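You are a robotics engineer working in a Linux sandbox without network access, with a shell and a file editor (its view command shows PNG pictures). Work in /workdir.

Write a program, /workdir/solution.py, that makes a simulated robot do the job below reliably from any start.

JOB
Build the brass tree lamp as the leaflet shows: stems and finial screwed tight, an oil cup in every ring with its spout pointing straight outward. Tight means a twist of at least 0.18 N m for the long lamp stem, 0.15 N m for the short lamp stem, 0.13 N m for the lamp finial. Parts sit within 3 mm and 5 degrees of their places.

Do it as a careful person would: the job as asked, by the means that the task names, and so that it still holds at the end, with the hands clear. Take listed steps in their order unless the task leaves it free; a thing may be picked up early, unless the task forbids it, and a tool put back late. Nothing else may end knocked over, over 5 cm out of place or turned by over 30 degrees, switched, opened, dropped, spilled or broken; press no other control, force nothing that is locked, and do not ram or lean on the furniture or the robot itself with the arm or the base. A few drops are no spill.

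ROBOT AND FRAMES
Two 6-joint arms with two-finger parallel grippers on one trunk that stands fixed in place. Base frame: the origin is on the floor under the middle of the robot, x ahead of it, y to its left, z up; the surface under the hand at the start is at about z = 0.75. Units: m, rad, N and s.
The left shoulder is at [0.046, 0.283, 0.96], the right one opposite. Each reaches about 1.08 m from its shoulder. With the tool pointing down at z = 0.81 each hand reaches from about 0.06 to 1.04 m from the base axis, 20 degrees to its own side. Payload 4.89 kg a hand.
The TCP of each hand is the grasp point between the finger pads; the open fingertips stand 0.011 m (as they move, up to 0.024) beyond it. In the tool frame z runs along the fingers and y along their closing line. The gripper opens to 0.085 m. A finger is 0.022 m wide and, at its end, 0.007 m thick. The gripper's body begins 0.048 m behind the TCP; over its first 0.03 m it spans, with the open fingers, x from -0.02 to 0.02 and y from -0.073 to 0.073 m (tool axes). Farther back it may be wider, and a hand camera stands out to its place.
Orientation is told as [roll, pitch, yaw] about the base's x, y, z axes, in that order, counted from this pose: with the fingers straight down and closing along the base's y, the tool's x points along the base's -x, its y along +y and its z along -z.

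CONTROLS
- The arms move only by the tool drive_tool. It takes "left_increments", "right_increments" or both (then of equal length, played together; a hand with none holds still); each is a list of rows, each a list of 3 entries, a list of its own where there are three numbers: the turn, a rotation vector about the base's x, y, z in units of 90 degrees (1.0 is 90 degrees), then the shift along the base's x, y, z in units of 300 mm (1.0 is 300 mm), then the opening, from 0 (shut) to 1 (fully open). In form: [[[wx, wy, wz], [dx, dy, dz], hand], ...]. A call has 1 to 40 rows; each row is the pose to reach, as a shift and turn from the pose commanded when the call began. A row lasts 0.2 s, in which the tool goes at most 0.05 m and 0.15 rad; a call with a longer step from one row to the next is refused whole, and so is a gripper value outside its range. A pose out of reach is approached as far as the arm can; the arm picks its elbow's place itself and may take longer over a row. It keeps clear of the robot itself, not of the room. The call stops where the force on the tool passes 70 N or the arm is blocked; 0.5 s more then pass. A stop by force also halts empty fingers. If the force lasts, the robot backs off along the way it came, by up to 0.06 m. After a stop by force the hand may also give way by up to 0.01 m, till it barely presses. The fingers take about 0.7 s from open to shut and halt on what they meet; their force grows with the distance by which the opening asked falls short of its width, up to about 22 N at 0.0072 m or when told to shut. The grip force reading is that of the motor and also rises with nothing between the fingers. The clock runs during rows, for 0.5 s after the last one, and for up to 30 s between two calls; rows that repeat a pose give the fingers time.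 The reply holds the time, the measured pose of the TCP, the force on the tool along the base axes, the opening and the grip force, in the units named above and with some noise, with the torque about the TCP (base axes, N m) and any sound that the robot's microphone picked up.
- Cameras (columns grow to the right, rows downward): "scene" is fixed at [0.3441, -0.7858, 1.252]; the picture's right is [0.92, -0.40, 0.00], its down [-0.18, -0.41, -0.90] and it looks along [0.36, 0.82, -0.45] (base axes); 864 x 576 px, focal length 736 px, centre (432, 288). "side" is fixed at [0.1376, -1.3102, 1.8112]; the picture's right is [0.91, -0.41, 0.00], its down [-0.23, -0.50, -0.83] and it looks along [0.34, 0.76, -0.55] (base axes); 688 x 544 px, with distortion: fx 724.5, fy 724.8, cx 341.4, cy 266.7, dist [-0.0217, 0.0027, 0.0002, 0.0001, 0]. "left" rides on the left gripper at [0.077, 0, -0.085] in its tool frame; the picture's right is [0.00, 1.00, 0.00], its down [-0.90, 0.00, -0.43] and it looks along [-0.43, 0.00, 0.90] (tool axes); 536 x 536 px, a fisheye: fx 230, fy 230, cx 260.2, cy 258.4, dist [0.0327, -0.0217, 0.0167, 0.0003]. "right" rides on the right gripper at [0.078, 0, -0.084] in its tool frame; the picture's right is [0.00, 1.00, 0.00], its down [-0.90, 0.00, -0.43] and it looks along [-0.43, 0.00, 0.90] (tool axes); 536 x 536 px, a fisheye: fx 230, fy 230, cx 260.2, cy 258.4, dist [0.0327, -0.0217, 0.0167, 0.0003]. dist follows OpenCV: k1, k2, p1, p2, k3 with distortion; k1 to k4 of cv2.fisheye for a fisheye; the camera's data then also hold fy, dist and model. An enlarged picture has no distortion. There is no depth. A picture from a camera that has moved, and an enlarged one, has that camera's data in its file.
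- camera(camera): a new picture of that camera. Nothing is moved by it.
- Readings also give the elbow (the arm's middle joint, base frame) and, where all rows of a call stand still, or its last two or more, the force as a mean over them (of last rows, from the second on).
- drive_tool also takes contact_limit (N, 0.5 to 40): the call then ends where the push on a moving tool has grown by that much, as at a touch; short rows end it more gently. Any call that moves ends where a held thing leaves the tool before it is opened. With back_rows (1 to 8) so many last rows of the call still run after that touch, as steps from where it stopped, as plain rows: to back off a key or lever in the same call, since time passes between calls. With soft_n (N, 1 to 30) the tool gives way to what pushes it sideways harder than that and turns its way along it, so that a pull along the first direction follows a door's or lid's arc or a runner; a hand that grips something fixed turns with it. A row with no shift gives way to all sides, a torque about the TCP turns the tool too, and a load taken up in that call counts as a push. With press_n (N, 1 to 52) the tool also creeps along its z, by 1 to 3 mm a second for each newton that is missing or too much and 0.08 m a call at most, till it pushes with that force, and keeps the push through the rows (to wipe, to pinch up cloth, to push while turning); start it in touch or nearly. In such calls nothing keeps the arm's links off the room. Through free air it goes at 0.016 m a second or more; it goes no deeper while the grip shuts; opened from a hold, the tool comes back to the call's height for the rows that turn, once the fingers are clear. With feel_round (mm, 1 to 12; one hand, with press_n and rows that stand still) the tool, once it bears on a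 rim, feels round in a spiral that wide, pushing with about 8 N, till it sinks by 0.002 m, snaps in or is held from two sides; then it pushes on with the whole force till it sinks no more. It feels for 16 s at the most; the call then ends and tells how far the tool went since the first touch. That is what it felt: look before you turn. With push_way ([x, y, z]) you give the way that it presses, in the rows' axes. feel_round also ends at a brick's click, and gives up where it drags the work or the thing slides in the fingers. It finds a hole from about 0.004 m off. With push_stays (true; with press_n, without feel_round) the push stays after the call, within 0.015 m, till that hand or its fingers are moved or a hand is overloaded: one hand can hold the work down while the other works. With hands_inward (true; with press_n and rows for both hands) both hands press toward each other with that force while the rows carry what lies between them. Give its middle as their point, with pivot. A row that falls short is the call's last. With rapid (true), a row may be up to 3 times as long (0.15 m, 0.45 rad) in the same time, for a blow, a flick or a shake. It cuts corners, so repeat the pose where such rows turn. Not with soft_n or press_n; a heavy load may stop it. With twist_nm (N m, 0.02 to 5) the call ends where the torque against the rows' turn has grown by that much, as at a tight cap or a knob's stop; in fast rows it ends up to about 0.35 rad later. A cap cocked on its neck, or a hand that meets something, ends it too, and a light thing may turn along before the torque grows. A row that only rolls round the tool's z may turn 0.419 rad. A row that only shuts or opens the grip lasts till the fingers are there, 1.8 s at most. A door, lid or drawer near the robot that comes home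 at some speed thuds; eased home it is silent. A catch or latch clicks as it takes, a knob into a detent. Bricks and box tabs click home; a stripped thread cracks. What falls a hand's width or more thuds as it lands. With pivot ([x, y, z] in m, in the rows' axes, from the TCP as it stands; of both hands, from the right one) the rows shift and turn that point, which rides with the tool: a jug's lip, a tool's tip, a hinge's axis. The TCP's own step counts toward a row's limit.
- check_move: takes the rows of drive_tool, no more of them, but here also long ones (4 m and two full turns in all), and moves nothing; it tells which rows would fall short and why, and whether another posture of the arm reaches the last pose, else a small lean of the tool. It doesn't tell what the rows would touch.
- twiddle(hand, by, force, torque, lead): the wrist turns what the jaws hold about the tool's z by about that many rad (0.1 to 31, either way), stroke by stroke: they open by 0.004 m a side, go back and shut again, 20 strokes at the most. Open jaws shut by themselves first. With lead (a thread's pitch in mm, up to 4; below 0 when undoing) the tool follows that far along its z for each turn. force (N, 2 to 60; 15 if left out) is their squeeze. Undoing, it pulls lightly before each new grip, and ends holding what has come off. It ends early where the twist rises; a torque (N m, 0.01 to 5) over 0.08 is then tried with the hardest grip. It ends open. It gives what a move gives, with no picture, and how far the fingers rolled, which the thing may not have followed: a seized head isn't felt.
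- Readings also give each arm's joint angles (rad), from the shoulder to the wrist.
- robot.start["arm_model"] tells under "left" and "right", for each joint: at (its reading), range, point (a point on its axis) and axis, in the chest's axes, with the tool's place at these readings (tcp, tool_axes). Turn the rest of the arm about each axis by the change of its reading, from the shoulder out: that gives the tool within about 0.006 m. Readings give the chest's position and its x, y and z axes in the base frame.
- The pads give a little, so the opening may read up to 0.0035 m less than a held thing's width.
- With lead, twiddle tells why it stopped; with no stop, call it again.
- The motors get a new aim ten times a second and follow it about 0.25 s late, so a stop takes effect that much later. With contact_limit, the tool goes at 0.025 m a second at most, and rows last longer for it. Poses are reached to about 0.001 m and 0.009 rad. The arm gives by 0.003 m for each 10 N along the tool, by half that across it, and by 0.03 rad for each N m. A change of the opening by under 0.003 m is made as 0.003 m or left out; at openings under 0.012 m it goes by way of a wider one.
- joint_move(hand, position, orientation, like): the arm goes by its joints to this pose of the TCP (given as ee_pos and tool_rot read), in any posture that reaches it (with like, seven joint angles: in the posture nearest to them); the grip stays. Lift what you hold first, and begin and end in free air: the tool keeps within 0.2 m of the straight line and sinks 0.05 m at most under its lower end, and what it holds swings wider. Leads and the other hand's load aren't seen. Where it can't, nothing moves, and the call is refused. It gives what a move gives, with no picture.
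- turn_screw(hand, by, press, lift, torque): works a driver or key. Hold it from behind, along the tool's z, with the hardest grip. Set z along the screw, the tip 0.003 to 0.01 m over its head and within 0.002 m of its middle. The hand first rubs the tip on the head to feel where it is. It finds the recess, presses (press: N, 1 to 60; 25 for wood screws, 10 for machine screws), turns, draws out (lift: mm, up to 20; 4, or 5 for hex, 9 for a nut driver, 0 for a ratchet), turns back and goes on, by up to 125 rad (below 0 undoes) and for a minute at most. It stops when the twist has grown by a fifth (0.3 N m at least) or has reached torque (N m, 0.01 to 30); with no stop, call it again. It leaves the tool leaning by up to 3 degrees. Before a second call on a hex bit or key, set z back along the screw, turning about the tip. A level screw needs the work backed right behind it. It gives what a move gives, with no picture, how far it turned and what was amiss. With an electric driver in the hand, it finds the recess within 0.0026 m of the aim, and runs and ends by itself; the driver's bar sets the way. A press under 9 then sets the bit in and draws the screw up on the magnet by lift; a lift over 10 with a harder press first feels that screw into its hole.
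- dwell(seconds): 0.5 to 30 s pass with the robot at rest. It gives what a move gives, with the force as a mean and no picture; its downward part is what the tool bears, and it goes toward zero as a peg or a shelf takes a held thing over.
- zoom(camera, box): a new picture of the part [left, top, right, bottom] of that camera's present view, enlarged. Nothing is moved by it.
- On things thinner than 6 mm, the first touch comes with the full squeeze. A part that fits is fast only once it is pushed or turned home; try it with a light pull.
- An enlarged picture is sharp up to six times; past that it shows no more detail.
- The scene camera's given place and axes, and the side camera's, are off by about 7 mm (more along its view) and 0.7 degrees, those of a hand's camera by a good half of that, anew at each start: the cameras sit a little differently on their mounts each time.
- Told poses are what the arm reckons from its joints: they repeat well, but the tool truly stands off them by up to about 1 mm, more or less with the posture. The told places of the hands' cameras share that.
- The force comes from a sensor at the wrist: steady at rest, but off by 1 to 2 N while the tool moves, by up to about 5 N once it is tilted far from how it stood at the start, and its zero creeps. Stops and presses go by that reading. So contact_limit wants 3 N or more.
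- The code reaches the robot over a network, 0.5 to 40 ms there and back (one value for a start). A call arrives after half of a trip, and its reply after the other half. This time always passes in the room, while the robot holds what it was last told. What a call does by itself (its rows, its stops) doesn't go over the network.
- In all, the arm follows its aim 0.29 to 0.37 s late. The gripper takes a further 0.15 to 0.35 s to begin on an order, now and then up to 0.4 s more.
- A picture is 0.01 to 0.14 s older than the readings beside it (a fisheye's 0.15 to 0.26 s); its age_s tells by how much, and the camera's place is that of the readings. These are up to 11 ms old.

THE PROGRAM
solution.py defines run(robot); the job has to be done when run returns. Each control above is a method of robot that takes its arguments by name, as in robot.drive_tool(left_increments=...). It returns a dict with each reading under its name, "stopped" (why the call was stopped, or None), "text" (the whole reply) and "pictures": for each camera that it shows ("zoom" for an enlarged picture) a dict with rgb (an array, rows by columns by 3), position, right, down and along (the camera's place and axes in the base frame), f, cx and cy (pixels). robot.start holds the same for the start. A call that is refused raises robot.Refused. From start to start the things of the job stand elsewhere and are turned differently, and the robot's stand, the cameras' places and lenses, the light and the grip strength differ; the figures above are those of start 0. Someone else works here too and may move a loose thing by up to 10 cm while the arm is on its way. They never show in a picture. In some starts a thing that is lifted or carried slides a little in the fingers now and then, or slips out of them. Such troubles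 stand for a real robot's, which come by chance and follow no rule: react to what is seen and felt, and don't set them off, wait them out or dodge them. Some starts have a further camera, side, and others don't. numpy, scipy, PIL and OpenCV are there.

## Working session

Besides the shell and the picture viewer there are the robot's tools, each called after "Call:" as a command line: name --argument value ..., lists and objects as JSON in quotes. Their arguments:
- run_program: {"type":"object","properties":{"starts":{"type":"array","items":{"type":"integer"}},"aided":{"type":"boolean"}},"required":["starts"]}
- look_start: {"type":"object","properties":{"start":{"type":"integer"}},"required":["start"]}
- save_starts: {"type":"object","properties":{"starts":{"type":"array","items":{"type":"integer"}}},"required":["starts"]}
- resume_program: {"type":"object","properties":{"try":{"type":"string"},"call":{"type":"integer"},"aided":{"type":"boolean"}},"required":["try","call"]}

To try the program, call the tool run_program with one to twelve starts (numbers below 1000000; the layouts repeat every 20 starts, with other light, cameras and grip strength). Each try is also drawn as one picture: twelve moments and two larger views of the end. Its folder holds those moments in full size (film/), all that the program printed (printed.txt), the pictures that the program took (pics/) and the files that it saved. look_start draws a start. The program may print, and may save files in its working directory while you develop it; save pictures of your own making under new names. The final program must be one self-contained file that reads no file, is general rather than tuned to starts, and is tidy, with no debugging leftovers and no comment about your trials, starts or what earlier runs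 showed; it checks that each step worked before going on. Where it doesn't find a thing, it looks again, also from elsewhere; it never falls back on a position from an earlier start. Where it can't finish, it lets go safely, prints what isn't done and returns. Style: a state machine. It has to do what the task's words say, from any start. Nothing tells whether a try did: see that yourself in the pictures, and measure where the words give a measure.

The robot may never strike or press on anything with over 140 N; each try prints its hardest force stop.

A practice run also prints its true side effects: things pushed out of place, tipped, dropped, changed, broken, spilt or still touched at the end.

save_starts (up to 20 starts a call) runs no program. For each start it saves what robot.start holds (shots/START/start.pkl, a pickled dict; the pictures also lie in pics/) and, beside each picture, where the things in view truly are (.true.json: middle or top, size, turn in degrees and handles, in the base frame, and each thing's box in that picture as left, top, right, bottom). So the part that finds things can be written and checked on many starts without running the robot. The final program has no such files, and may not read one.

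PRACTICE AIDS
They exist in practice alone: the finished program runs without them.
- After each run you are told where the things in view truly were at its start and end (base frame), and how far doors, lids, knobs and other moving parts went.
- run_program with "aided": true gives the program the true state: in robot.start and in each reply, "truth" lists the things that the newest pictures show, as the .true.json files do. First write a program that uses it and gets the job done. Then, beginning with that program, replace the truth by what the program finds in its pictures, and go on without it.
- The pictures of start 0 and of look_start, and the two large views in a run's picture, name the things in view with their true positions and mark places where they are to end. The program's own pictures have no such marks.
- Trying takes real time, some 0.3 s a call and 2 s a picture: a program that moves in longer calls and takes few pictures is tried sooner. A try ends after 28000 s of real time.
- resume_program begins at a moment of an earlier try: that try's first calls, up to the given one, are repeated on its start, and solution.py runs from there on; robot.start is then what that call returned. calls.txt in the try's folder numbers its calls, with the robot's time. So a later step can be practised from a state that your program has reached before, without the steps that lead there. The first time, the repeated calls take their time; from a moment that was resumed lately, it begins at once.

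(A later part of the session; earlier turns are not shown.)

```bash
cd /workdir && cat src/45_plan.py src/50_look.py
```

```text
# ---------------------------------------------------------------- planning a move

Grip = collections.namedtuple('Grip', 'tool width opening way')
Grip.__doc__ = """The tool's pose in the part's frame, the part's width between the pads, the opening with which the
fingers come and go, and the direction in which the part is lifted off."""
Move = collections.namedtuple('Move', 'hand body grip goal step')
Move.__doc__ = 'A part to be taken to a goal: on the lamp for this step, or on the mat if step is None.'
HOVER, LEAST_GAP, GOOD_GAP = 55 * MM, 1.5 * MM, 6 * MM
LAMP_RADIUS = TIERS[0].reach + 29 * MM
UPRIGHT, TIPPED = np.eye(3), rot(-Y * 78 * DEG)


class Take:
    """A hand with a grip, and the cost of the two."""

    def __init__(self, cost, hand, grip):
        self.cost, self.hand, self.grip = cost, hand, grip


def standing(body):
    return body.pose.tilt < 20 * DEG


def grip_axes(body, firm):
    """The tool's axes in the part's frame, closing across the part's axis, the fingers pointing more or less down."""
    up = body.pose.R[2]
    level = bearing(up) if abs(up[2]) < 0.95 else 0.0
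    most = 0 if body.shape in TIERS or (firm and body.shape in SPINDLES) else 30 if firm else 180
    for turn in level + np.arange(0, 360, 10 if firm else 15) * DEG:
        if abs(up @ heading(turn + math.pi / 2)) < 0.52:
            for pitch in np.arange(-most, min(most + 1, 180), 15 if firm else 7.5) * DEG:
                if up @ (R := rot(Z * turn) @ rot(Y * pitch) @ DOWN)[:, 2] < -math.cos(61 * DEG):
                    yield R


def grips(body, firm):
    """Tool poses for taking a body, each with its grips and their costs. Only firm ones are good enough to set it on the lamp."""
    hold, up = body.shape.hold, body.pose.R[2]
    headroom = body.pose(Z * hold.height)[2] - body.skin[:, 2].min() - 2.5 * MM
    for R in grip_axes(body, firm):
        across = body.shape.vertices @ R[:, 1] if body.shape is CUP else np.array([-0.5, 0.5]) * hold.width
        width, (edge, slope, plunge) = np.ptp(across), up @ R
        if firm and width > hold.width + 0.5 * MM:
            continue
        for aside, depth in ((0, hold.depth), (0, 4 * MM), (8 * MM * np.clip(-3 * edge, -1, 1), 3 * MM)):
            dip = (PAD_WIDTH / 2 - abs(aside)) * abs(edge) - depth * plunge + (width / 2 + 7 * MM) * abs(slope)
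            if dip < headroom:
                break
        pinch = np.array([aside, -(across.min() + across.max()) / 2, fingertip(width) - depth])
        tool = Pose(R, Z * hold.height - R @ pinch + up * np.clip(dip - headroom, 0, 2.5 * MM))
        cost = 2 * abs(slope) + 2 * math.acos(min(1, -plunge)) * standing(body)
        cost += math.asin(min(1, abs(R[0, 1]))) * (body.shape is CUP)
        ways = [Z] if firm or plunge < -0.9 else [Z, -body.pose.R @ R[:, 2]]
        spares = [14 * MM] if abs(slope) > 0.3 else [14 * MM, 7 * MM]
        yield tool, [(cost + 0.5 * i + 0.4 * j, Grip(tool, width, width + spare, way))
                     for i, way in enumerate(ways) for j, spare in enumerate(spares)]


def above(pose, height=HOVER, way=Z):
    return pose.shifted(way * height)


def cheapest(options, rate):
    """The option with the least cost plus rating, or None. Ratings aren't negative and are dear to work out."""
    least, chosen = math.inf, None
    for cost, option in sorted(options, key=lambda pair: pair[0]):
        if cost >= least - 0.15:
            break
        if (total := cost + rate(option)) < least:
            least, chosen = total, option
    return chosen


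def strain(hand, tool):
    """The cost of a long reach and of a wrist near the end of its range; inf out of reach."""
    slack = min(hand.arm.slack(tool), hand.arm.slack(above(tool)))
    if slack < 4 * MM:
        return math.inf
    return 0.005 / (slack + 0.01) + 0.5 * abs(tool.p[1] - hand.arm.base[1]) + 0.03 * hand.arm.roll(tool) ** 2


def slant(R):
    """The cost of a tool that leans far or closes on a slope where it lets go."""
    lean = angle_between(R[:, 2], -Z)
    return 2 * max(0.0, lean - 45 * DEG) + abs(R[2, 1]) if lean < 70 * DEG and abs(R[2, 1]) < 0.52 else math.inf


class Planner:
    """Chooses hands, grips and places for the table as it is known now. Costs are inf for what can't be done."""

    def __init__(self, bench, hands):
        self.bench, self.hands = bench, hands
        self.takes, self.taking = functools.cache(self.takes), functools.cache(self.taking)

    def supposing(self, lamp=None, old=None, new=None):
        """A planner for the table as it would be with another lamp, or with an old body replaced by a new one."""
        bench = copy.copy(self.bench)
        bench.lamp = lamp or bench.lamp
        bench.replace(old, new)
        return Planner(bench, self.hands)

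    def access(self, hand, body, tool, opening, way=Z):
        """The cost of crowding where the hand comes down to this pose, leaving the body out."""
        room, hover = Room(self.bench, hand.arm, opening, without=body), above(tool, HOVER, way)
        if room.gap(tool) < LEAST_GAP or room.gap(hover) < GOOD_GAP or not room.passes(hover, tool, lambda pose: LEAST_GAP):
            return math.inf
        return 2 * max(0.0, 1 - room.near(tool, room.boxes) / GOOD_GAP)

    def takes(self, body, firm=False):
        """Costs, hands and grips within reach of the body."""
        takes = []
        for (tool, variants), hand in itertools.product(grips(body, firm), self.hands):
            if (effort := strain(hand, body.pose @ tool)) < math.inf:
                takes += [Take(cost + effort, hand, grip) for cost, grip in variants]
        return sorted(takes, key=lambda take: take.cost)

    def taking(self, body, take):
        """The cost of crowding in taking the body this way and lifting it."""
        hand, grip = take.hand, take.grip
        if hand.load:
            return 0.0
        tool = body.pose @ grip.tool
        cost = self.access(hand, body, tool, grip.opening, grip.way)
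        cost += sum(np.linalg.norm(tool.p - failed.p) < 0.02 and np.linalg.norm(rotvec(tool.R @ failed.R.T)) < 0.25
                    for failed in self.bench.failed_grips)
        if cost == math.inf:
            return cost
        laden = Room(self.bench, hand.arm, grip.width, body.at(grip.tool.inv()), body)
        lifted = (above(tool, height, grip.way) for height in (0.03, HOVER))
        return cost if laden.passes(*lifted, lambda pose: 3 * MM) else math.inf

    def best_move(self, body, takes, goals, step=None, useful=lambda goal: True):
        """The cheapest move of the body to one of the goals."""
        def rate(option):
            take, goal = option
            cost = self.taking(body, take)
            if cost < math.inf:
                cost += self.access(take.hand, body, goal @ take.grip.tool, take.grip.opening)
            return cost if cost < math.inf and useful(goal) else math.inf

        options = []
        for take, goal in itertools.product(takes, goals):
            tool = goal @ take.grip.tool
            options.append((take.cost + slant(tool.R) + strain(take.hand, tool), (take, goal)))
        best = cheapest(options, rate)
        return best and Move(best[0].hand, body, best[0].grip, best[1], step)

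    def mounting(self, body, step):
        """A move that takes the body straight to its place on the lamp."""
        if not standing(body):
            return None
        places = self.bench.lamp.places(step)
        if step.shape in SPINDLES:
            places = [places[0].turned(Z * turn) for turn in np.arange(0, 360, 60) * DEG]
        return self.best_move(body, self.takes(body, True), places, step)

    def spots(self, body, radius):
        """Free places for the body, well away from the lamp, the roomiest and handiest first."""
        (spots, room), axis = self.bench.free_spots(body), self.bench.lamp.foot.pose.p
        room, away = room - radius, np.linalg.norm(spots - axis, axis=1) - radius - LAMP_RADIUS
        costs = (np.linalg.norm(spots - body.middle, axis=1) + np.abs(spots[:, 0] - axis[0] + 0.05)
                 + 8 * np.maximum(0.05 - room, 0) + 8 * np.maximum(0.06 - away, 0))
        chosen = []
        for k in np.argsort(costs):
            if room[k] > 12 * MM and away[k] > 25 * MM and all(np.linalg.norm(spots[k] - spot) > 0.06 for spot in chosen):
                chosen.append(spots[k])
        return chosen

    def shifting(self, body, R, useful=None, takes=None):
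        """A move that sets the body down on the mat, turned like R but for its yaw.

        useful(planner, body) tells whether the body will be of use where it then is.
        """
        @functools.cache
        def of_use(goal):
            moved = body.at(goal)
            return not useful or useful(self.supposing(old=body, new=moved), moved)

        rated = sorted(((take.cost + slant(R @ take.grip.tool.R), take) for take in takes or self.takes(body)),
                       key=lambda pair: pair[0])
        takes = list(itertools.islice((take for cost, take in rated if cost < math.inf and self.taking(body, take) < math.inf), 80))
        rest = resting(body.shape, R)
        radius = np.linalg.norm(rest(body.shape.vertices)[:, :2], axis=1).max()
        for spot in self.spots(body, radius)[:12] if takes else ():
            goals = [upright(spot, turn) @ rest for turn in np.arange(0, 360, 45) * DEG]
            alike = R is UPRIGHT and body.shape is not CUP
            if move := self.best_move(body, takes, goals, useful=lambda goal: of_use(goals[0] if alike else goal)):
                return move
        return None

    def staging(self, body, step):
        """A move that stands the body where a hand can take it on to the lamp."""
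        return self.shifting(body, UPRIGHT, lambda planner, moved: planner.mounting(moved, step))

    def tipping(self, body):
        """A move that lays an overturned cup on its side, from where it can be stood up."""
        return self.shifting(body, TIPPED) if body.shape is CUP and body.pose.tilt > 100 * DEG else None

    def turning(self, body):
        """A move that puts a lying part down as it lies, but where it can be stood up or tipped."""
        return None if standing(body) else self.shifting(
            body, body.pose.R, lambda planner, moved: planner.shifting(moved, UPRIGHT) or planner.tipping(moved))

    def clearing(self, body):
        """A move that takes the body out of the way."""
        return self.shifting(body, UPRIGHT) or self.tipping(body) or self.turning(body)

    def putting_down(self, hand):
        """A move that sets down what the hand holds."""
        body, width = hand.held, max(hand.opening, hand.load.shape.hold.width)
        takes = [Take(0.0, hand, Grip(hand.load.pose.inv(), width, width + 10 * MM, Z))]
        for move in filter(None, (self.shifting(body, R, takes=takes) for R in (UPRIGHT, body.pose.R))):
            return move
        raise Trouble(f'no place was found to put the {body.shape.name} down')

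    def shut_in(self):
        """The loose parts that the finished lamp would leave no room to take from above."""
        later = self.supposing(self.bench.lamp.finished())
        return [body for body in self.bench.loose if self.from_axis(body) < 0.2 and not any(
            take.grip.way is Z and later.taking(body, take) < 1 for take in self.takes(body, standing(body)))]

    def from_axis(self, body):
        return np.linalg.norm((body.skin - self.bench.lamp.foot.pose.p)[:, :2], axis=1).min()

    def moves(self, step):
        """What could be done toward the step, the most direct first; None for what turns out not to work."""
        for body in self.shut_in():
            yield body.shape is step.shape and self.mounting(body, step) or self.clearing(body)
        parts = sorted((body for body in self.bench.loose if body.shape is step.shape), key=self.from_axis)
        yield from (self.mounting(body, step) for body in parts)
        yield from (self.staging(body, step) for body in parts)
        yield from map(self.tipping, parts)
        yield from map(self.turning, parts)
        for body in parts:
            around = cKDTree(body.skin)
            yield from (self.clearing(other) for other in self.bench.loose
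                        if other is not body and around.query(other.skin)[0].min() < 25 * MM)

    def next_move(self, step):
        return next(filter(None, self.moves(step)), None)


# ---------------------------------------------------------------- moving about and looking

CALIBRATION_VIEWS = [(0.34, 0, 0.05, 0), (0.25, -1.9, 0.35, 0), (0.27, -0.9, 0.95, 0.5), (0.23, 0, 0.6, 0),
                     (0.27, 0.9, 0.95, 0.5), (0.25, 1.9, 0.35, 0), (0.22, 2.7, 0.15, 0)]


class Station:
    """The two hands at the table: takes them from place to place and keeps the bench up to date."""

    def __init__(self, robot):
        self.hands = [Hand(robot, 'left'), Hand(robot, 'right')]
        self.bench = Bench()

    def room(self, hand):
        return Room(self.bench, hand.arm, hand.opening if hand.load else max(hand.opening, hand.asked), hand.load)

    def go(self, hand, goal):
        if not (legs := self.room(hand).route(hand.pose, goal)):
            raise Trouble(f'no clear way was found for the {hand.side} hand')
        hand.move(*legs)

    def park(self, hand):
        rest = Pose(DOWN, (0.45, hand.arm.base[1] * 1.07, 1.08))
        if np.linalg.norm(hand.pose.p - rest.p) > 0.02:
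            self.go(hand, rest)

    def rise(self, hand):
        hand.move(self.room(hand).retreat(hand.pose, HOVER), step=0.02)

    def travel(self, hand, goal):
        for other in self.hands:
            if other is not hand:
                self.park(other)
        self.go(hand, goal)

    def nearest_hand(self, point):
        return min(self.hands, key=lambda hand: np.linalg.norm(point - hand.arm.base))

    def can_pose(self, hand, pose):
        return hand.arm.slack(pose) > 8 * MM and self.room(hand).gap(pose) > TRAVEL_GAP

    def look(self, hand, point, radius, poses):
        """A list with a picture of the point from the first of these poses that the hand can take, if any."""
        for pose in poses:
            if self.can_pose(hand, pose) and self.room(hand).route(hand.pose, pose):
                self.travel(hand, pose)
                return [hand.picture(point, radius)]
        return []

    def look_around(self, hand, point, radius, views):
        """Pictures of the point, each from a distance, a side counted from the robot's, a slant and a lean."""
        home = bearing(hand.arm.base - point)
        return [picture for distance, side, slant, lean in views
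                for picture in self.look(hand, point, radius, [hand.eye_on(point, distance, home + side, slant, lean)])]

    def look_down(self, hand, point, distance, radius, side=0.0):
        """A list with a picture of the point from as nearly overhead as the hand can get."""
        home, outward = bearing(hand.arm.base - point), math.copysign(2.2, hand.arm.base[1])
        poses = (hand.eye_on(point, distance, home + turn, 0).shifted(back * heading(home))
                 for back in np.arange(0, 0.3, 0.02) for turn in (side, outward))
        return self.look(hand, point, radius, poses)

    def look_aslant(self, hand, point, distance, radius, count, sides=np.linspace(-2.4, 2.4, 17)):
        """Pictures of the point from so many sides, far apart, and with nothing in the way if that can be had."""
        home, cloud = bearing(hand.arm.base - point), self.bench.cloud().data
        poses = [hand.eye_on(point, distance, home + side, 0.9, 0.45) for side in sides]
        poses = [pose for pose in poses if self.can_pose(hand, pose)]
        eyes = [pose(hand.mount.p) for pose in poses]
        clear = [pose for pose, eye in zip(poses, eyes)
                 if segment_distance(cloud, point + 0.5 * radius * unit(eye - point), eye) > 8 * MM]
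        poses = clear if len(clear) > count else poses
        chosen = np.unique(np.linspace(0, len(poses) - 1, min(count, len(poses))).round().astype(int))
        return [picture for k in chosen for picture in self.look(hand, point, radius, [poses[k]])]

    def look_closely(self, point):
        hand = self.nearest_hand(point)
        return self.look_aslant(hand, point, 0.23, 0.09, 3) + self.look_down(hand, point, 0.25, 0.09)

    def look_at_lamp(self):
        """Pictures of the whole lamp from both sides, from the front and from above."""
        foot, top = self.bench.lamp.foot.pose.p, max(body.skin[:, 2].max() for body in self.bench.lamp.values())
        point, pictures = np.array([*foot[:2], (foot[2] + top) / 2]), []
        for hand in self.hands:
            pictures += self.look_aslant(hand, point, 0.32, 0.16, 2, np.sign(-hand.arm.base[1]) * np.linspace(0, 1.8, 7))
        return pictures + self.look_down(hand, point, (top - foot[2]) / 2 + 0.19, 0.15)

    def lookouts(self, hand):
        """Points that cover the hand's half of the mat."""
        (near, right), (_, left) = self.bench.mat
        across = np.linspace((left + right) / 2, left if hand.side == 'left' else right, 12)[[2, 7, 11]]
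        return [np.array([near + x, y, self.bench.level]) for x, row in ((0.11, across), (0.36, across[::-1])) for y in row]

    def plan_of(self, pictures, screens):
        return Plan(pictures, self.bench.mat[0] - (0.25, 0.1), self.bench.mat[1] + 0.1, self.bench.level, screens)

    def review(self, pictures):
        """Corrects the loose parts that the pictures show to have shifted, and forgets those that are gone."""
        bench, plan = self.bench, self.plan_of(pictures, self.bench.fixtures())
        for body in list(bench.loose):
            views, others = plan.views_of(body), bench.others(body)
            if views and merit(views, body, others) < CONVINCING:
                seen = fit_resting(views, body, others, 6 * MM)
                if merit(views, seen, others) > CONVINCING:
                    bench.replace(body, seen)
                elif likeness(views, body, others) < 0.5:
                    bench.replace(body)

    def pick_out(self, pictures, point):
        """Adds the missing parts that these pictures of the point show, however they lie."""
        bench = self.bench
        bench.loose += self.plan_of(pictures, bench.others()).find(bench.missing(), CONVINCING)
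        while bench.missing() and (body := Stray(pictures, point, bench.others(), bench.floor).find(bench.missing())):
            bench.loose.append(body)

    def look_over(self, point):
        """Looks down on the table round the point, and closely at the brass there that isn't accounted for."""
        bench = self.bench
        pictures = self.look_down(self.nearest_hand(point), np.array([*point[:2], bench.level]), 0.33, 0.2)
        self.review(pictures)
        for _ in range(3):
            spots = [lump.middle for lump in self.plan_of(pictures, bench.others()).candidates(CUP, CUP.rests[0], 9)]
            spots = [spot for spot in spots if all(np.linalg.norm(spot - tried) > 0.04 for tried in bench.tried_spots)]
            if bench.missing() and spots:
                bench.tried_spots.append(spots[0])
                self.review(close := self.look_closely(spots[0]))
                self.pick_out(close, spots[0])

    def note_bare_places(self, pictures):
        """Notes the pegs, and where things can be put down. A standing spindle may hide a peg."""
        bench = self.bench
        plan = self.plan_of(pictures, bench.others())
        bench.specks = (find_specks(plan, bench.mat),)
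        spots = plan.points[::5, ::5][within(plan.points[::5, ::5], bench.mat, 0.04)]
        for body in bench.loose:
            if body.shape in SPINDLES:
                spots = spots[np.linalg.norm((spots - body.middle)[:, :2], axis=1) > 0.04]
        bench.bare = spots

    def check_lamp(self, pictures, held=()):
        """Fits the lamp to the pictures, seeking it farther afield if it isn't where it was. Returns whether it fits."""
        known, others = self.bench.lamp, [*held, *self.bench.loose]
        for reach in (0, 6 * MM, 0.11):
            lamp = known.sought(pictures, reach, others) if reach else known.fitted(pictures, others)
            if lamp.agreement(pictures, others) > 0.45:
                self.bench.lamp = lamp
                return True
        return False

    def seated(self, pictures, step):
        """The cup or spindle of this step as the pictures show it on the lamp, or None."""
        lamp = self.bench.lamp
        others = self.bench.others(lamp[step])
        seen = fit_seated(pictures, lamp[step].at(lamp.place(step)), others)
        return seen if agreement(pictures, seen, others) > 0.4 else None

    def check_part(self, pictures, step):
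        """Whether a cup or spindle sits in its place, after a closer look if it doesn't seem to.

        A cup that sits badly counts as a loose part again; a part that isn't there counts as missing.
        """
        bench, seen = self.bench, self.seated(pictures, step)
        if not bench.lamp.holds(seen, step):
            self.check_lamp(pictures := self.look_closely(bench.lamp.place(step)(12 * MM * Z)))
            seen = self.seated(pictures, step)
        bench.lamp[step], good = seen, bench.lamp.holds(seen, step)
        if not seen or (not good and step.shape is CUP):
            bench.replace(None, bench.lamp.pop(step))
        return good

    def look_over_lamp(self):
        """Checks the lamp and every cup on it, and looks on and under it for what is missing."""
        bench, pictures = self.bench, self.look_at_lamp()
        self.check_lamp(pictures)
        self.review(pictures)
        self.pick_out(pictures, bench.lamp.foot.middle)
        bench.adopt_cups()
        for step in [step for step in bench.lamp if step.shape is CUP]:
            if not self.check_part(pictures, step):
                self.pick_out(pictures, bench.lamp.foot.middle)
```

```bash
cd /workdir && cat src/60_job.py
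```

```text
# ---------------------------------------------------------------- the job

class Job(Station):
    """The state machine. Each state does one thing, checks it, and returns the next state."""
    MOST_TROUBLES, MOST_MOVES, MOST_DEAD_ENDS = 40, 100, 3
    SPARE_TWIST, STROKE = 0.05, 3.0

    def __init__(self, robot):
        super().__init__(robot)
        self.move = self.last_seen = None
        self.troubles = self.moves = self.dead_ends = self.tries = 0
        self.lost = collections.Counter()
        self.inspected = self.lamp_in_doubt = self.load_in_doubt = False

    def run(self, state):
        while state:
            try:
                state = state()
            except Trouble as trouble:
                print(f'{state.__name__}: {trouble}')
                self.troubles += 1
                state = self.recover if self.troubles < self.MOST_TROUBLES else self.finish

    def look_round(self):
        """Finds the leaflet, the mat and the foot in wide views from high up."""
        bench, pictures = self.bench, []
        bench.unseen = 0.28
        for hand in self.hands:
            place = 0.74 - 0.03 * (self.troubles % 4), math.copysign(0.12 + 0.04 * (self.troubles % 3), hand.arm.base[1]), 1.12
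            self.travel(hand, Pose(DOWN, place).turned(-0.3 * Y))
            pictures.append(hand.picture(np.array([0.76, 0, bench.level]), 0.3))
        corners = (0.4, -0.65), (1.15, 0.65)
        bench.leaflet = find_leaflet(Plan(pictures, *corners, bench.level))
        plan = Plan(pictures, *corners, bench.level, [bench.leaflet])
        bench.mat = find_mat(plan)
        for foot in plan.candidates(FOOT, FOOT.rests[0], 1):
            bench.lamp[FOOT_STEP], bench.unseen = foot, 0.115
            return self.survey
        raise Trouble('the lamp foot was not seen')

    def survey(self):
        """Calibrates each hand's camera on the foot and finds the parts."""
        bench, pictures = self.bench, []
        for hand in self.hands[::-1]:
            known = bench.lamp.foot
            hand.mount, foot = calibrate(self.look_around(hand, known.pose(Z * 0.04), 0.09, CALIBRATION_VIEWS), known)
            if pictures and np.linalg.norm(known.pose.p - foot.pose.p) < 4 * MM:
                hand.offset = hand.offset + known.pose.p - foot.pose.p
            else:
                bench.lamp[FOOT_STEP], bench.level = foot, foot.pose.p[2]
            for point in self.lookouts(hand):
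                pictures += self.look_down(hand, point, 0.39, 0.21)
        bench.leaflet = fit_leaflet(pictures, upright((*bench.leaflet.pose.p[:2], bench.level), bench.leaflet.pose.yaw))
        bench.mat = find_mat(self.plan_of(pictures, bench.fixtures()))
        bench.loose = self.plan_of(pictures, bench.fixtures()).find(bench.missing(), BELIEVABLE)
        self.note_bare_places(pictures)
        bench.unseen = 0.0
        return self.choose

    def choose(self):
        """Plans the next move."""
        bench, self.tries = self.bench, 0
        if self.moves >= self.MOST_MOVES or self.dead_ends >= self.MOST_DEAD_ENDS:
            return self.finish
        if bench.missing() - self.lost:
            return self.search
        if self.lamp_in_doubt:
            return self.inspect
        step = next((step for step in STEPS if step not in bench.lamp), None)
        if step is None:
            return self.finish if self.inspected else self.inspect
        self.move, self.moves = Planner(bench, self.hands).next_move(step), self.moves + 1
        if self.move:
            return self.approach
        self.dead_ends += 1
        self.lost.clear()
        for body in [body for body in bench.loose if body.shape is step.shape]:
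            self.last_seen = body.middle
            self.review(pictures := self.look_closely(body.middle))
            bench.replace(body)
            self.pick_out(pictures, body.middle)
        raise Trouble(f'no way was found to bring the {describe(step)}')

    def search(self):
        """Looks for missing parts: where one was last seen, about the lamp, and then all over the table."""
        bench, self.bench.tried_spots = self.bench, []
        points = [point for hand in self.hands for point in self.lookouts(hand)]
        points += [np.array([bench.mat[0][0] - 0.15, y, bench.level]) for y in np.linspace(*bench.mat[:, 1], 4)]
        first = points[0] if self.last_seen is None else self.last_seen
        looks = [functools.partial(self.look_over, point)
                 for point in [first, *sorted(points, key=lambda point: np.linalg.norm(point - first))]]
        near_lamp = np.linalg.norm((first - bench.lamp.foot.pose.p)[:2]) < LAMP_RADIUS + 0.02
        looks.insert(0 if near_lamp else 1, self.look_over_lamp)
        for look in looks:
            look()
            if not bench.missing() - self.lost:
                return self.choose
        self.lost = bench.missing()
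        raise Trouble('not found: ' + ', '.join(shape.name for shape in self.lost))

    def approach(self):
        """Goes over the part and looks at it closely."""
        hand, body, grip = self.move[:3]
        hand.asked, self.inspected, self.last_seen = grip.opening, False, body.middle
        self.bench.failed_grips.append(body.pose @ grip.tool)
        self.travel(hand, above(body.pose @ grip.tool, HOVER, grip.way))
        self.bench.failed_grips.pop()
        pictures, others = [hand.picture(body.middle, body.shape.radius + 15 * MM)], self.bench.others(body)
        seen = fit_resting(pictures, body, others, 8 * MM)
        if merit(pictures, seen, others) < 0.55:
            self.bench.failed_grips.append(body.pose @ grip.tool)
            self.bench.replace(body)
            raise Trouble(f'the {body.shape.name} is not where it was')
        self.move = self.move._replace(body=self.bench.replace(body, seen))
        turn = np.linalg.norm(rotvec(seen.pose.R @ body.pose.R.T))
        return self.grasp if np.linalg.norm(seen.middle - body.middle) < 4 * MM and turn < 8 * DEG else self.choose

    def grasp(self):
        """Goes down, closes on the part and lifts it."""
        hand, body, grip = self.move[:3]
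        tool, hold = body.pose @ grip.tool, body.shape.hold
        self.bench.failed_grips.append(tool)
        if hand.feel_to((above(tool, HOVER - 5 * MM, grip.way), 2 * MM), (above(tool, 10 * MM, grip.way), 5 * MM), (tool, 2.5 * MM)):
            raise Trouble(f'the fingers touched something on their way to the {body.shape.name}')
        hand.set_opening(0)
        if not hold.width - 4 * MM < hand.opening < grip.width + 2 * MM:
            raise Trouble(f'the fingers did not close on the {body.shape.name}')
        inside = hand.pose.inv() @ body.pose
        share = np.clip((hand.opening + 1.3 * MM - hold.width) / (grip.width - hold.width + 0.1 * MM), 0, 1)
        aside = share * grip.tool.inv()(Z * hold.height)[1]
        hand.load = body.at(inside.shifted(Y * (aside - inside(Z * hold.height)[1])))
        self.bench.replace(body)
        self.bench.failed_grips.pop()
        hand.move(above(hand.pose, HOVER, grip.way), step=0.02)
        return self.carry

    def goal(self):
        """Where the part is to go."""
        _, _, _, goal, step = self.move
        if step is None:
            return goal
        if step.shape in SPINDLES:
            return upright(self.bench.lamp.place(step).p, goal.yaw)
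        return min(self.bench.lamp.places(step), key=lambda place: abs(wrap(place.yaw - goal.yaw)))

    def tool_at(self, height):
        """The tool's pose that has the held part so high above its goal."""
        return above(self.goal() @ self.move.hand.load.pose.inv(), height)

    def carry(self):
        """Takes the part over its goal."""
        self.travel(self.move.hand, self.tool_at(45 * MM))
        return self.aim

    def aim(self):
        """Sees how the part sits in the fingers and where the lamp stands."""
        hand, step, others = self.move.hand, self.move.step, self.bench.others()
        if not hand.gripping:
            raise Trouble('the part has left the fingers')
        picture = hand.picture((hand.held.middle + self.goal().p) / 2, max(hand.load.shape.radius + 0.03, 0.08))
        held = fit_held(picture, hand.held, others)
        self.load_in_doubt = agreement([picture], held, others) < 0.35
        if not self.load_in_doubt:
            hand.load = held.at(picture.tool.inv() @ held.pose)
        if step and self.load_in_doubt:
            raise Trouble(f'the {held.shape.name} was not seen well in the fingers')
        if step and step.shape in SPINDLES and hand.load.pose.tilt < math.pi - 2.5 * DEG:
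            raise Trouble(f'the {held.shape.name} is askew in the fingers')
        if step and not self.check_lamp([picture], [held]):
            self.lamp_in_doubt = True
            raise Trouble('the lamp does not look as it should')
        return self.lower if np.linalg.norm(self.tool_at(45 * MM).p - hand.pose.p) < 15 * MM else self.carry

    def lower(self):
        """Lowers the part till it rests at its goal, or a spindle on the start of the thread."""
        hand, step = self.move.hand, self.move.step
        if step is None:
            entry = 30 * MM * self.load_in_doubt
        elif step.shape is CUP:
            entry = RING_HEIGHT - RING_FLOOR
        else:
            entry = (self.bench.lamp.stud_top(step.level) - self.goal().p)[2]
        hand.settle(self.tool_at(entry + 10 * MM))
        hand.feel_to((self.tool_at(entry + 4 * MM), 3 * MM), (self.tool_at(-1.5 * MM), 1.2 * MM))
        short, threaded = (hand.held.pose.p - self.goal().p)[2], step and step.shape in SPINDLES
        if not hand.gripping:
            raise Trouble('the part has left the fingers')
        if short < (entry if threaded else 5 * MM) - 2.5 * MM:
            return self.screw if threaded else self.release
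        self.tries += 1
        if step is None and (self.load_in_doubt or self.tries >= 2):
            self.load_in_doubt = True
            return self.release
        hand.move(self.tool_at(45 * MM), step=0.02)
        if self.tries >= 3:
            self.lamp_in_doubt = True
            raise Trouble(f'the {hand.load.shape.name} does not go down')
        return self.aim

    def let_go(self):
        """Notes the part at its goal; one that may topple or roll there has to be found anew."""
        hand, body, _, _, step = self.move
        body = body.at(self.goal())
        hand.load, self.last_seen = None, body.middle
        if step:
            self.bench.lamp[step] = body
        elif standing(body) and not self.load_in_doubt:
            self.bench.replace(None, body)

    def centre_on_spindle(self, roll):
        """Sets the open fingers squarely round the spindle that is on the lamp."""
        hand, _, grip, _, step = self.move
        hand.set_opening(grip.opening)
        hand.settle(hand.arm.posed(self.bench.lamp.place(step)(grip.tool.p), -Z, roll))

    def screw(self):
        """Runs the spindle down its thread, to a little short of its seat."""
        hand, spindle = self.move.hand, self.move.step.shape
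        self.let_go()
        left = 2 * math.pi * spindle.turns - 0.7 * self.STROKE
        while left > 0.5 and not hand.call('twiddle', hand=hand.side, by=min(left, 31), force=10, lead=spindle.pitch, torque=0.08):
            left -= max(1.0, hand.reading['fingers rolled'])
            self.centre_on_spindle(hand.arm.roll(hand.pose))
        self.tries = 0
        return self.tighten

    def tighten(self):
        """Turns the spindle slowly onto its seat, and on in small steps till the wrist steadily reads enough twist."""
        hand, spindle = self.move.hand, self.move.step.shape
        self.centre_on_spindle(self.STROKE / 2)
        hand.wait(1.0)
        zero = hand.read('torque')[2]
        hand.set_opening(0)
        stroke = [hand.pose.turned(-Z * turn).shifted(-Z * turn * spindle.pitch * MM / (2 * math.pi))
                  for turn in np.linspace(0, self.STROKE, 61)[1:]]
        for _ in range(20 if hand.follow(stroke, twist_nm=0.06) else 0):
            hand.follow([hand.pose.turned(-Z * 0.02)] * 2)
            hand.wait(1.0)
            if hand.read('torque')[2] - zero > spindle.twist + self.SPARE_TWIST:
                return self.release
        self.tries += 1
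        return self.tighten if self.tries < 20 else self.unscrew

    def unscrew(self):
        """Takes off a spindle that hasn't come down tight on its seat, to begin with it anew."""
        hand, _, grip, _, step = self.move
        tool = hand.arm.posed(self.bench.lamp[step].pose(grip.tool.p), -Z, 0)
        hand.set_opening(grip.opening)
        self.travel(hand, above(tool))
        hand.feel_to((tool, 3 * MM))
        for _ in range(5):
            hand.call('twiddle', hand=hand.side, by=-31, force=40, lead=-step.shape.pitch)
            if hand.opening < grip.width + 1 * MM:
                hand.asked, hand.load = 0, self.bench.lamp.pop(step).at(grip.tool.inv())
                self.rise(hand)
                raise Trouble(f'the {step.shape.name} did not come tight on its seat')
            self.centre_on_spindle(hand.arm.roll(hand.pose))
        self.bench.flaws.append(f'the {step.shape.name} is not tight on its seat')
        return self.finish

    def release(self):
        """Lets go and lifts the hand clear."""
        hand = self.move.hand
        hand.set_opening(self.move.grip.opening)
        self.let_go()
        self.rise(hand)
        return self.check if self.move.step else self.choose

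    def check(self):
        """Sees that the part sits on the lamp as it should."""
        bench, hand, step = self.bench, self.move.hand, self.move.step
        place = bench.lamp[step].pose.p
        pictures = [hand.picture(place, 0.07 if step.shape is CUP else TIERS[step.level].radius + 0.02)]
        if step.shape in SPINDLES:
            pictures += self.look_aslant(hand, place, 0.24, 0.12, 2, np.linspace(-1, 1, 5))
        fits = self.check_lamp(pictures) or self.check_lamp(self.look_at_lamp())
        if step.shape in TIERS:
            if fits and (step.level == 0 or bench.lamp.holds(bench.lamp[step], step)):
                return self.choose
            tier = bench.lamp.pop(step)
            bench.replace(None, tier if fits else None)
        elif self.check_part(pictures, step):
            return self.choose
        elif step in bench.lamp:
            return self.unscrew
        raise Trouble(f'the {describe(step)} does not sit as it should')

    def inspect(self):
        """Looks the whole lamp over."""
        self.look_over_lamp()
        self.inspected, self.lamp_in_doubt = True, False
        return self.choose

    def recover(self):
        """Frees the hands, so that the job can go on from what is on the table."""
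        for hand in self.hands:
            if hand.load:
                hand.wait(1.0)
            if hand.load and not hand.gripping:
                hand.load, self.last_seen = None, hand.pose.p
            if hand.asked == 0 and not hand.load:
                hand.set_opening(hand.opening + 12 * MM)
            if self.room(hand).gap(hand.pose) < 8 * MM:
                self.rise(hand)
            if hand.load:
                self.move, self.tries = Planner(self.bench, self.hands).putting_down(hand), 0
                return self.carry
        return self.look_round if self.bench.unseen else self.choose

    def finish(self):
        """Sets down what is still held, takes the hands clear, and tells what isn't done."""
        for hand in self.hands:
            with contextlib.suppress(Trouble):
                if hand.load:
                    hand.feel_to((above(hand.pose, TABLE_HEIGHT - hand.pose.p[2]), 4 * MM))
                if hand.asked == 0:
                    hand.load = None
                    hand.set_opening(hand.opening + 12 * MM)
                if self.room(hand).gap(hand.pose) < TRAVEL_GAP:
                    self.rise(hand)
                self.park(hand)
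        undone = self.bench.flaws + [f'the {describe(step)} is not mounted' for step in STEPS if step not in self.bench.lamp]
        print('Not done: ' + '; '.join(undone) + '.' if undone else 'The lamp is built.')
        return None


def run(robot):
    job = Job(robot)
    job.run(job.look_round)
```

```bash
cd /workdir && grep -v -E "^(    (held|close|lamp|seated)|      (felt|wait))" runs/018_start6/log.txt | grep -v -E "\] (grasp|carry|aim|lower|release|check|choose)$" | grep -v "touch F" | cut -c1-170 | head -260
```

```text
[0 t=0 cpu=0] look_round
[6 t=15 cpu=3] survey
[59 t=138 cpu=35] approach l large lamp tier [0.649 0.354 0.768] -> large lamp tier tilt 0->0 lean 0 w 30
aim: the large lamp tier was not seen well in the fingers
[66 t=178 cpu=36] recover
[75 t=199 cpu=37] search
    plan: [('large lamp tier', [0.607, 0.326, 0.768], 0)]
[86 t=229 cpu=40] approach l large lamp tier [0.607 0.326 0.768] -> large lamp tier tilt 0->0 lean 0 w 30
[100 t=264 cpu=43] approach r long lamp stem [ 0.862 -0.046  0.774] -> [ 0.836 -0.014  0.76 ] tilt 90->0 lean 40 w 28
[114 t=303 cpu=45] approach r long lamp stem [ 0.836 -0.014  0.809] -> long lamp stem tilt 0->0 lean 0 w 28
[125 t=328 cpu=46] screw
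    #126 twiddle {'hand': 'right', 'by': 23.032741228718344, 'force': 10, 'lead': 1.5, 'torque': 0.08} -> None | fingers rolled: 18.326 strokes: 7
    #131 twiddle {'hand': 'right', 'by': 4.706741228718343, 'force': 10, 'lead': 1.5, 'torque': 0.08} -> None | fingers rolled: 4.712 strokes: 3
[135 t=429 cpu=46] tighten
    #141 r 20 rows {'twist_nm': 0.06} -> stopped in row 5 (right hand): the torque grew by the amount asked F[-0.3  0.5  0.3] T[ 0.01 -0.01 -0.07] op 27.6
[178 t=505 cpu=50] approach r oil cup [ 0.648 -0.11   0.773] -> oil cup 1 of the large lamp tier tilt 0->0 lean 0 w 41
    DROP oil cup from [0.762 0.048 0.868], 88 mm from the axis
lower: the right hand was stopped: the held thing left the tool (made)
[188 t=532 cpu=51] recover
[190 t=536 cpu=51] search
    plan: []
    stray: seeds 113 views 5 ('oil cup', array([0.762, 0.048, 0.851]), 'tilt 1 agr 0.72 like 0.85') 16s
[204 t=577 cpu=76] approach l oil cup [ 0.723 -0.11   0.773] -> oil cup 2 of the large lamp tier tilt 0->0 lean 0 w 41
    DROP oil cup from [0.718 0.128 0.868], 88 mm from the axis
lower: the left hand was stopped: the held thing left the tool (made)
[216 t=643 cpu=81] recover
[218 t=646 cpu=81] search
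    plan: []
    stray: seeds 175 views 5 ('oil cup', array([0.718, 0.129, 0.851]), 'tilt 1 agr 0.76 like 0.88') 16s
[230 t=681 cpu=107] approach l oil cup [ 0.574 -0.11   0.773] -> oil cup 3 of the large lamp tier tilt 0->0 lean 0 w 41
    DROP oil cup from [0.625 0.13  0.868], 87 mm from the axis
lower: the left hand was stopped: the held thing left the tool (made)
[241 t=740 cpu=108] recover
[243 t=743 cpu=108] search
    plan: []
    stray: seeds 183 views 5 ('oil cup', array([0.625, 0.131, 0.851]), 'tilt 2 agr 0.77 like 0.92') 15s
[255 t=776 cpu=137] approach r oil cup [ 0.648 -0.185  0.773] -> oil cup 4 of the large lamp tier tilt 0->0 lean 0 w 41
[270 t=841 cpu=140] approach r oil cup [ 0.723 -0.183  0.773] -> oil cup 5 of the large lamp tier tilt 0->0 lean 0 w 41
[292 t=898 cpu=148] approach r oil cup [ 0.576 -0.184  0.773] -> oil cup 6 of the large lamp tier tilt 0->0 lean 0 w 41
    DROP oil cup from [ 0.648 -0.104  0.863], 151 mm from the axis
    #299 SOUND ['heard: thud']
carry: the right hand was stopped: the held thing left the tool (made)
[300 t=921 cpu=148] recover
[302 t=924 cpu=148] search
    plan: [('oil cup', [0.648, -0.104, 0.773], 0)]
[312 t=949 cpu=154] approach r oil cup [ 0.648 -0.104  0.773] -> oil cup 6 of the large lamp tier tilt 0->0 lean 0 w 41
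[334 t=1004 cpu=161] approach l medium lamp tier [0.81  0.215 0.768] -> medium lamp tier tilt 0->0 lean 0 w 30
[349 t=1049 cpu=165] approach r short lamp stem [ 0.91  -0.224  0.774] -> [ 0.626 -0.174  0.76 ] tilt 90->0 lean 27 w 28
[364 t=1092 cpu=166] approach r short lamp stem [ 0.626 -0.174  0.8  ] -> short lamp stem tilt 0->0 lean 0 w 28
[375 t=1120 cpu=167] screw
    #376 twiddle {'hand': 'right', 'by': 23.032741228718344, 'force': 10, 'lead': 1.25, 'torque': 0.08} -> None | fingers rolled: 18.326 strokes: 7
    #380 twiddle {'hand': 'right', 'by': 4.706741228718343, 'force': 10, 'lead': 1.25, 'torque': 0.08} -> None | fingers rolled: 4.712 strokes: 3
[384 t=1220 cpu=167] tighten
    #392 r 20 rows {'twist_nm': 0.06} -> stopped in row 3 (right hand): the torque grew by the amount asked F[-0.2  0.3  0.9] T[-0.03  0.1  -0.04] op 27.6
[432 t=1303 cpu=168] tighten
    #439 r 40 rows {'twist_nm': 0.06} -> stopped in row 2 (right hand): the torque grew by the amount asked F[-0.3  0.3  1.1] T[-0.07  0.03 -0.07] op 27.6
[464 t=1357 cpu=176] approach r oil cup [ 0.647 -0.26   0.773] -> oil cup 1 of the medium lamp tier tilt 0->0 lean 0 w 41
    #470 r 9 rows {} -> stopped in row 7 (right hand): the held thing left the tool F[ 0.4 -0.1  0.5] T[0.   0.07 0.01] op 26.4
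grasp: the right hand was stopped: stopped in row 7 (right hand): the held thing left the tool; the commanded pose is now the measured one
[470 t=1382 cpu=176] recover
[472 t=1385 cpu=177] search
    plan: [('oil cup', [0.654, -0.26, 0.773], 0)]
[482 t=1417 cpu=181] approach r oil cup [ 0.654 -0.26   0.773] -> oil cup 1 of the medium lamp tier tilt 0->0 lean 0 w 41
[496 t=1457 cpu=186] approach r oil cup [ 0.722 -0.26   0.773] -> oil cup 2 of the medium lamp tier tilt 0->0 lean 0 w 41
[510 t=1496 cpu=192] approach r oil cup [ 0.574 -0.26   0.773] -> oil cup 3 of the medium lamp tier tilt 0->0 lean 0 w 41
    DROP oil cup from [0.615 0.01  0.962], 63 mm from the axis
lower: the right hand was stopped: the held thing left the tool (made)
[520 t=1526 cpu=195] recover
[522 t=1529 cpu=195] search
    plan: []
    stray: seeds 187 views 5 ('oil cup', array([0.615, 0.01 , 0.937]), 'tilt 2 agr 0.72 like 0.81') 18s
    stray: seeds 0 views 5 None 0s
    plan: [('oil cup', [0.648, -0.335, 0.773], 0)]
[547 t=1637 cpu=251] approach r oil cup [ 0.648 -0.335  0.773] -> oil cup 4 of the medium lamp tier tilt 0->0 lean 0 w 41
    DROP oil cup from [ 0.647 -0.335  0.828], 382 mm from the axis
grasp: the right hand was stopped: the held thing left the tool (made)
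[554 t=1660 cpu=251] recover
[556 t=1663 cpu=251] search
    plan: [('oil cup', [0.648, -0.334, 0.773], 0)]
[566 t=1694 cpu=255] approach r oil cup [ 0.648 -0.334  0.773] -> oil cup 4 of the medium lamp tier tilt 0->0 lean 0 w 41
[580 t=1728 cpu=258] approach l small lamp tier [0.84  0.398 0.768] -> small lamp tier tilt 0->0 lean 0 w 30
[607 t=1806 cpu=271] approach r lamp finial [ 0.801 -0.25   0.796] -> lamp finial tilt 0->0 lean 0 w 26
[624 t=1850 cpu=275] screw
    #625 twiddle {'hand': 'right', 'by': 31, 'force': 10, 'lead': 1.0, 'torque': 0.08} -> None | fingers rolled: 18.151 strokes: 7
    #630 twiddle {'hand': 'right', 'by': 17.448111843077516, 'force': 10, 'lead': 1.0, 'torque': 0.08} -> None | fingers rolled: 15.708 strokes: 6
    #635 twiddle {'hand': 'right', 'by': 1.740111843077516, 'force': 10, 'lead': 1.0, 'torque': 0.08} -> None | fingers rolled: 1.745 strokes: 2
[637 t=2011 cpu=275] tighten
    #644 r 20 rows {'twist_nm': 0.06} -> stopped in row 6 (right hand): the torque grew by the amount asked F[0.8 0.1 0.6] T[-0.03  0.11 -0.05] op 25.1
[684 t=2086 cpu=275] tighten
    #689 r 40 rows {'twist_nm': 0.06} -> stopped in row 2 (right hand): the torque grew by the amount asked F[0.6 0.1 0.6] T[-0.02  0.1  -0.22] op 25.1
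[729 t=2149 cpu=275] tighten
    #736 r 40 rows {'twist_nm': 0.06} -> stopped in row 2 (right hand): the torque grew by the amount asked F[-0.3  0.1  0.9] T[ 0.   -0.04 -0.22] op 26.0
[776 t=2211 cpu=275] tighten
    #781 r 40 rows {'twist_nm': 0.06} -> stopped in row 2 (right hand): the torque grew by the amount asked F[ 0.1 -0.4  0.2] T[ 0.02  0.02 -0.04] op 25.7
[821 t=2271 cpu=275] tighten
    #828 r 40 rows {'twist_nm': 0.06} -> stopped in row 2 (right hand): the torque grew by the amount asked F[0.3 0.3 0.5] T[-0.04  0.03 -0.39] op 25.7
[853 t=2322 cpu=285] approach r oil cup [ 0.722 -0.335  0.773] -> oil cup 1 of the small lamp tier tilt 0->0 lean 0 w 41
    DROP oil cup from [ 0.721 -0.301  0.849], 350 mm from the axis
carry: the right hand was stopped: the held thing left the tool (made)
[862 t=2355 cpu=286] recover
[864 t=2358 cpu=286] search
    plan: [('oil cup', [0.661, -0.311, 0.773], 180)]
[874 t=2388 cpu=290] approach r oil cup [ 0.574 -0.335  0.773] -> oil cup 1 of the small lamp tier tilt 0->0 lean 0 w 41
approach: the oil cup is not where it was
[876 t=2397 cpu=291] recover
[876 t=2397 cpu=291] search
    plan: [('oil cup', [0.593, -0.255, 0.773], 0)]
[887 t=2428 cpu=294] approach r oil cup [ 0.593 -0.255  0.773] -> oil cup 1 of the small lamp tier tilt 0->0 lean 0 w 41
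[914 t=2508 cpu=309] approach r oil cup [ 0.908 -0.275  0.773] -> oil cup 2 of the small lamp tier tilt 0->0 lean 0 w 41
    DROP oil cup from [0.669 0.1   1.051], 45 mm from the axis
carry: the right hand was stopped: the held thing left the tool (made)
[923 t=2552 cpu=320] recover
[925 t=2555 cpu=320] search
    plan: []
    stray: seeds 0 views 5 None 0s
    plan: []
    stray: seeds 0 views 2 None 0s
    plan: []
    stray: seeds 0 views 4 None 0s
    plan: []
    stray: seeds 0 views 4 None 0s
    plan: []
    stray: seeds 0 views 4 None 0s
search: not found: oil cup
[1025 t=2928 cpu=430] recover
[1025 t=2928 cpu=432] approach r oil cup [ 0.661 -0.311  0.773] -> [ 0.614 -0.314  0.777] tilt 180->78 lean 60 w 41
[1038 t=2963 cpu=433] search
    plan: []
    stray: seeds 345 views 4 ('oil cup', array([ 0.622, -0.314,  0.779]), 'tilt 56 agr 0.62 like 0.93') 3s
    stray: seeds 0 views 4 None 0s
[1048 t=2991 cpu=441] approach r oil cup [ 0.622 -0.314  0.779] -> [ 0.63  -0.314  0.76 ] tilt 56->0 lean 11 w 41
[1061 t=3026 cpu=442] approach r oil cup [ 0.626 -0.314  0.773] -> oil cup 2 of the small lamp tier tilt 0->0 lean 0 w 41
aim: the lamp does not look as it should
[1068 t=3049 cpu=453] recover
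[1077 t=3078 cpu=456] inspect
    plan: []
    stray: seeds 100 views 5 ('oil cup', array([0.669, 0.1  , 1.006]), 'tilt 0 agr 0.76 like 0.87') 17s
[1090 t=3116 cpu=513] approach r oil cup [ 0.616 -0.144  0.773] -> oil cup 3 of the small lamp tier tilt 0->0 lean 0 w 41
    DROP oil cup from [0.621 0.015 1.05 ], 57 mm from the axis
carry: the right hand was stopped: the held thing left the tool (made)
[1098 t=3167 cpu=514] recover
choose: no way was found to bring the oil cup 3 of the small lamp tier
[1100 t=3171 cpu=514] recover
[1100 t=3171 cpu=514] search
    plan: []
    stray: seeds 7 views 5 None 0s
    plan: []
    stray: seeds 0 views 4 None 0s
    plan: []
    stray: seeds 0 views 4 None 0s
search: not found: oil cup
[1175 t=3428 cpu=592] recover
choose: no way was found to bring the oil cup 3 of the small lamp tier
[1175 t=3428 cpu=592] recover
[1175 t=3428 cpu=592] search
    plan: []
    stray: seeds 9 views 5 None 17s
    #1202 SOUND ['heard: thud']
    plan: []
    stray: seeds 328 views 4 ('oil cup', array([ 0.569, -0.081,  0.777]), 'tilt 57 agr 0.64 like 0.93') 3s
[1217 t=3619 cpu=695] approach r oil cup [ 0.569 -0.081  0.777] -> [ 0.616 -0.14   0.76 ] tilt 57->0 lean 26 w 43
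grasp: the fingers did not close on the oil cup
[1221 t=3641 cpu=696] recover
[1223 t=3645 cpu=701] approach r oil cup [ 0.569 -0.082  0.777] -> [ 0.619 -0.147  0.76 ] tilt 57->0 lean 25 w 43
approach: the oil cup is not where it was
[1226 t=3659 cpu=702] recover
[1226 t=3659 cpu=702] search
    plan: []
    stray: seeds 332 views 4 ('oil cup', array([ 0.564, -0.11 ,  0.774]), 'tilt 56 agr 0.65 like 0.93') 3s
[1238 t=3694 cpu=715] approach r oil cup [ 0.564 -0.11   0.774] -> [ 0.586 -0.138  0.76 ] tilt 56->0 lean 56 w 45
[1252 t=3741 cpu=716] approach r oil cup [ 0.586 -0.134  0.773] -> oil cup 3 of the small lamp tier tilt 0->0 lean 0 w 41
[1264 t=3775 cpu=722] inspect
    plan: []
    plan: []
[1295 t=3901 cpu=779] approach r oil cup [ 0.619 -0.027  0.852] -> oil cup 5 of the large lamp tier tilt 0->0 lean 30 w 41
    DROP oil cup from [ 0.619 -0.027  0.889], 96 mm from the axis
    #1301 SOUND ['heard: thud']
grasp: the right hand was stopped: the held thing left the tool (made)
[1302 t=3938 cpu=780] recover
[1304 t=3941 cpu=780] search
    plan: [('oil cup', [0.593, -0.007, 0.773], 180)]
[1317 t=3979 cpu=884] approach r oil cup [ 0.593 -0.007  0.773] -> [ 0.618 -0.14   0.786] tilt 180->180 lean 45 w 42
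[1330 t=4042 cpu=885] search
    plan: [('oil cup', [0.616, -0.145, 0.773], 180)]
[1340 t=4067 cpu=891] approach r oil cup [ 0.616 -0.145  0.773] -> [ 0.604 -0.144  0.777] tilt 180->78 lean 60 w 41
[1353 t=4106 cpu=892] search
    plan: []
    stray: seeds 328 views 4 ('oil cup', array([ 0.611, -0.145,  0.779]), 'tilt 56 agr 0.68 like 0.93') 3s
[1363 t=4132 cpu=904] approach r oil cup [ 0.611 -0.145  0.779] -> [ 0.62  -0.154  0.76 ] tilt 56->0 lean 11 w 41
[1376 t=4170 cpu=906] approach r oil cup [ 0.616 -0.154  0.773] -> oil cup 5 of the large lamp tier tilt 0->0 lean 30 w 41
[1390 t=4200 cpu=909] inspect
    plan: []
[1412 t=4290 cpu=954] finish
The lamp is built.
```

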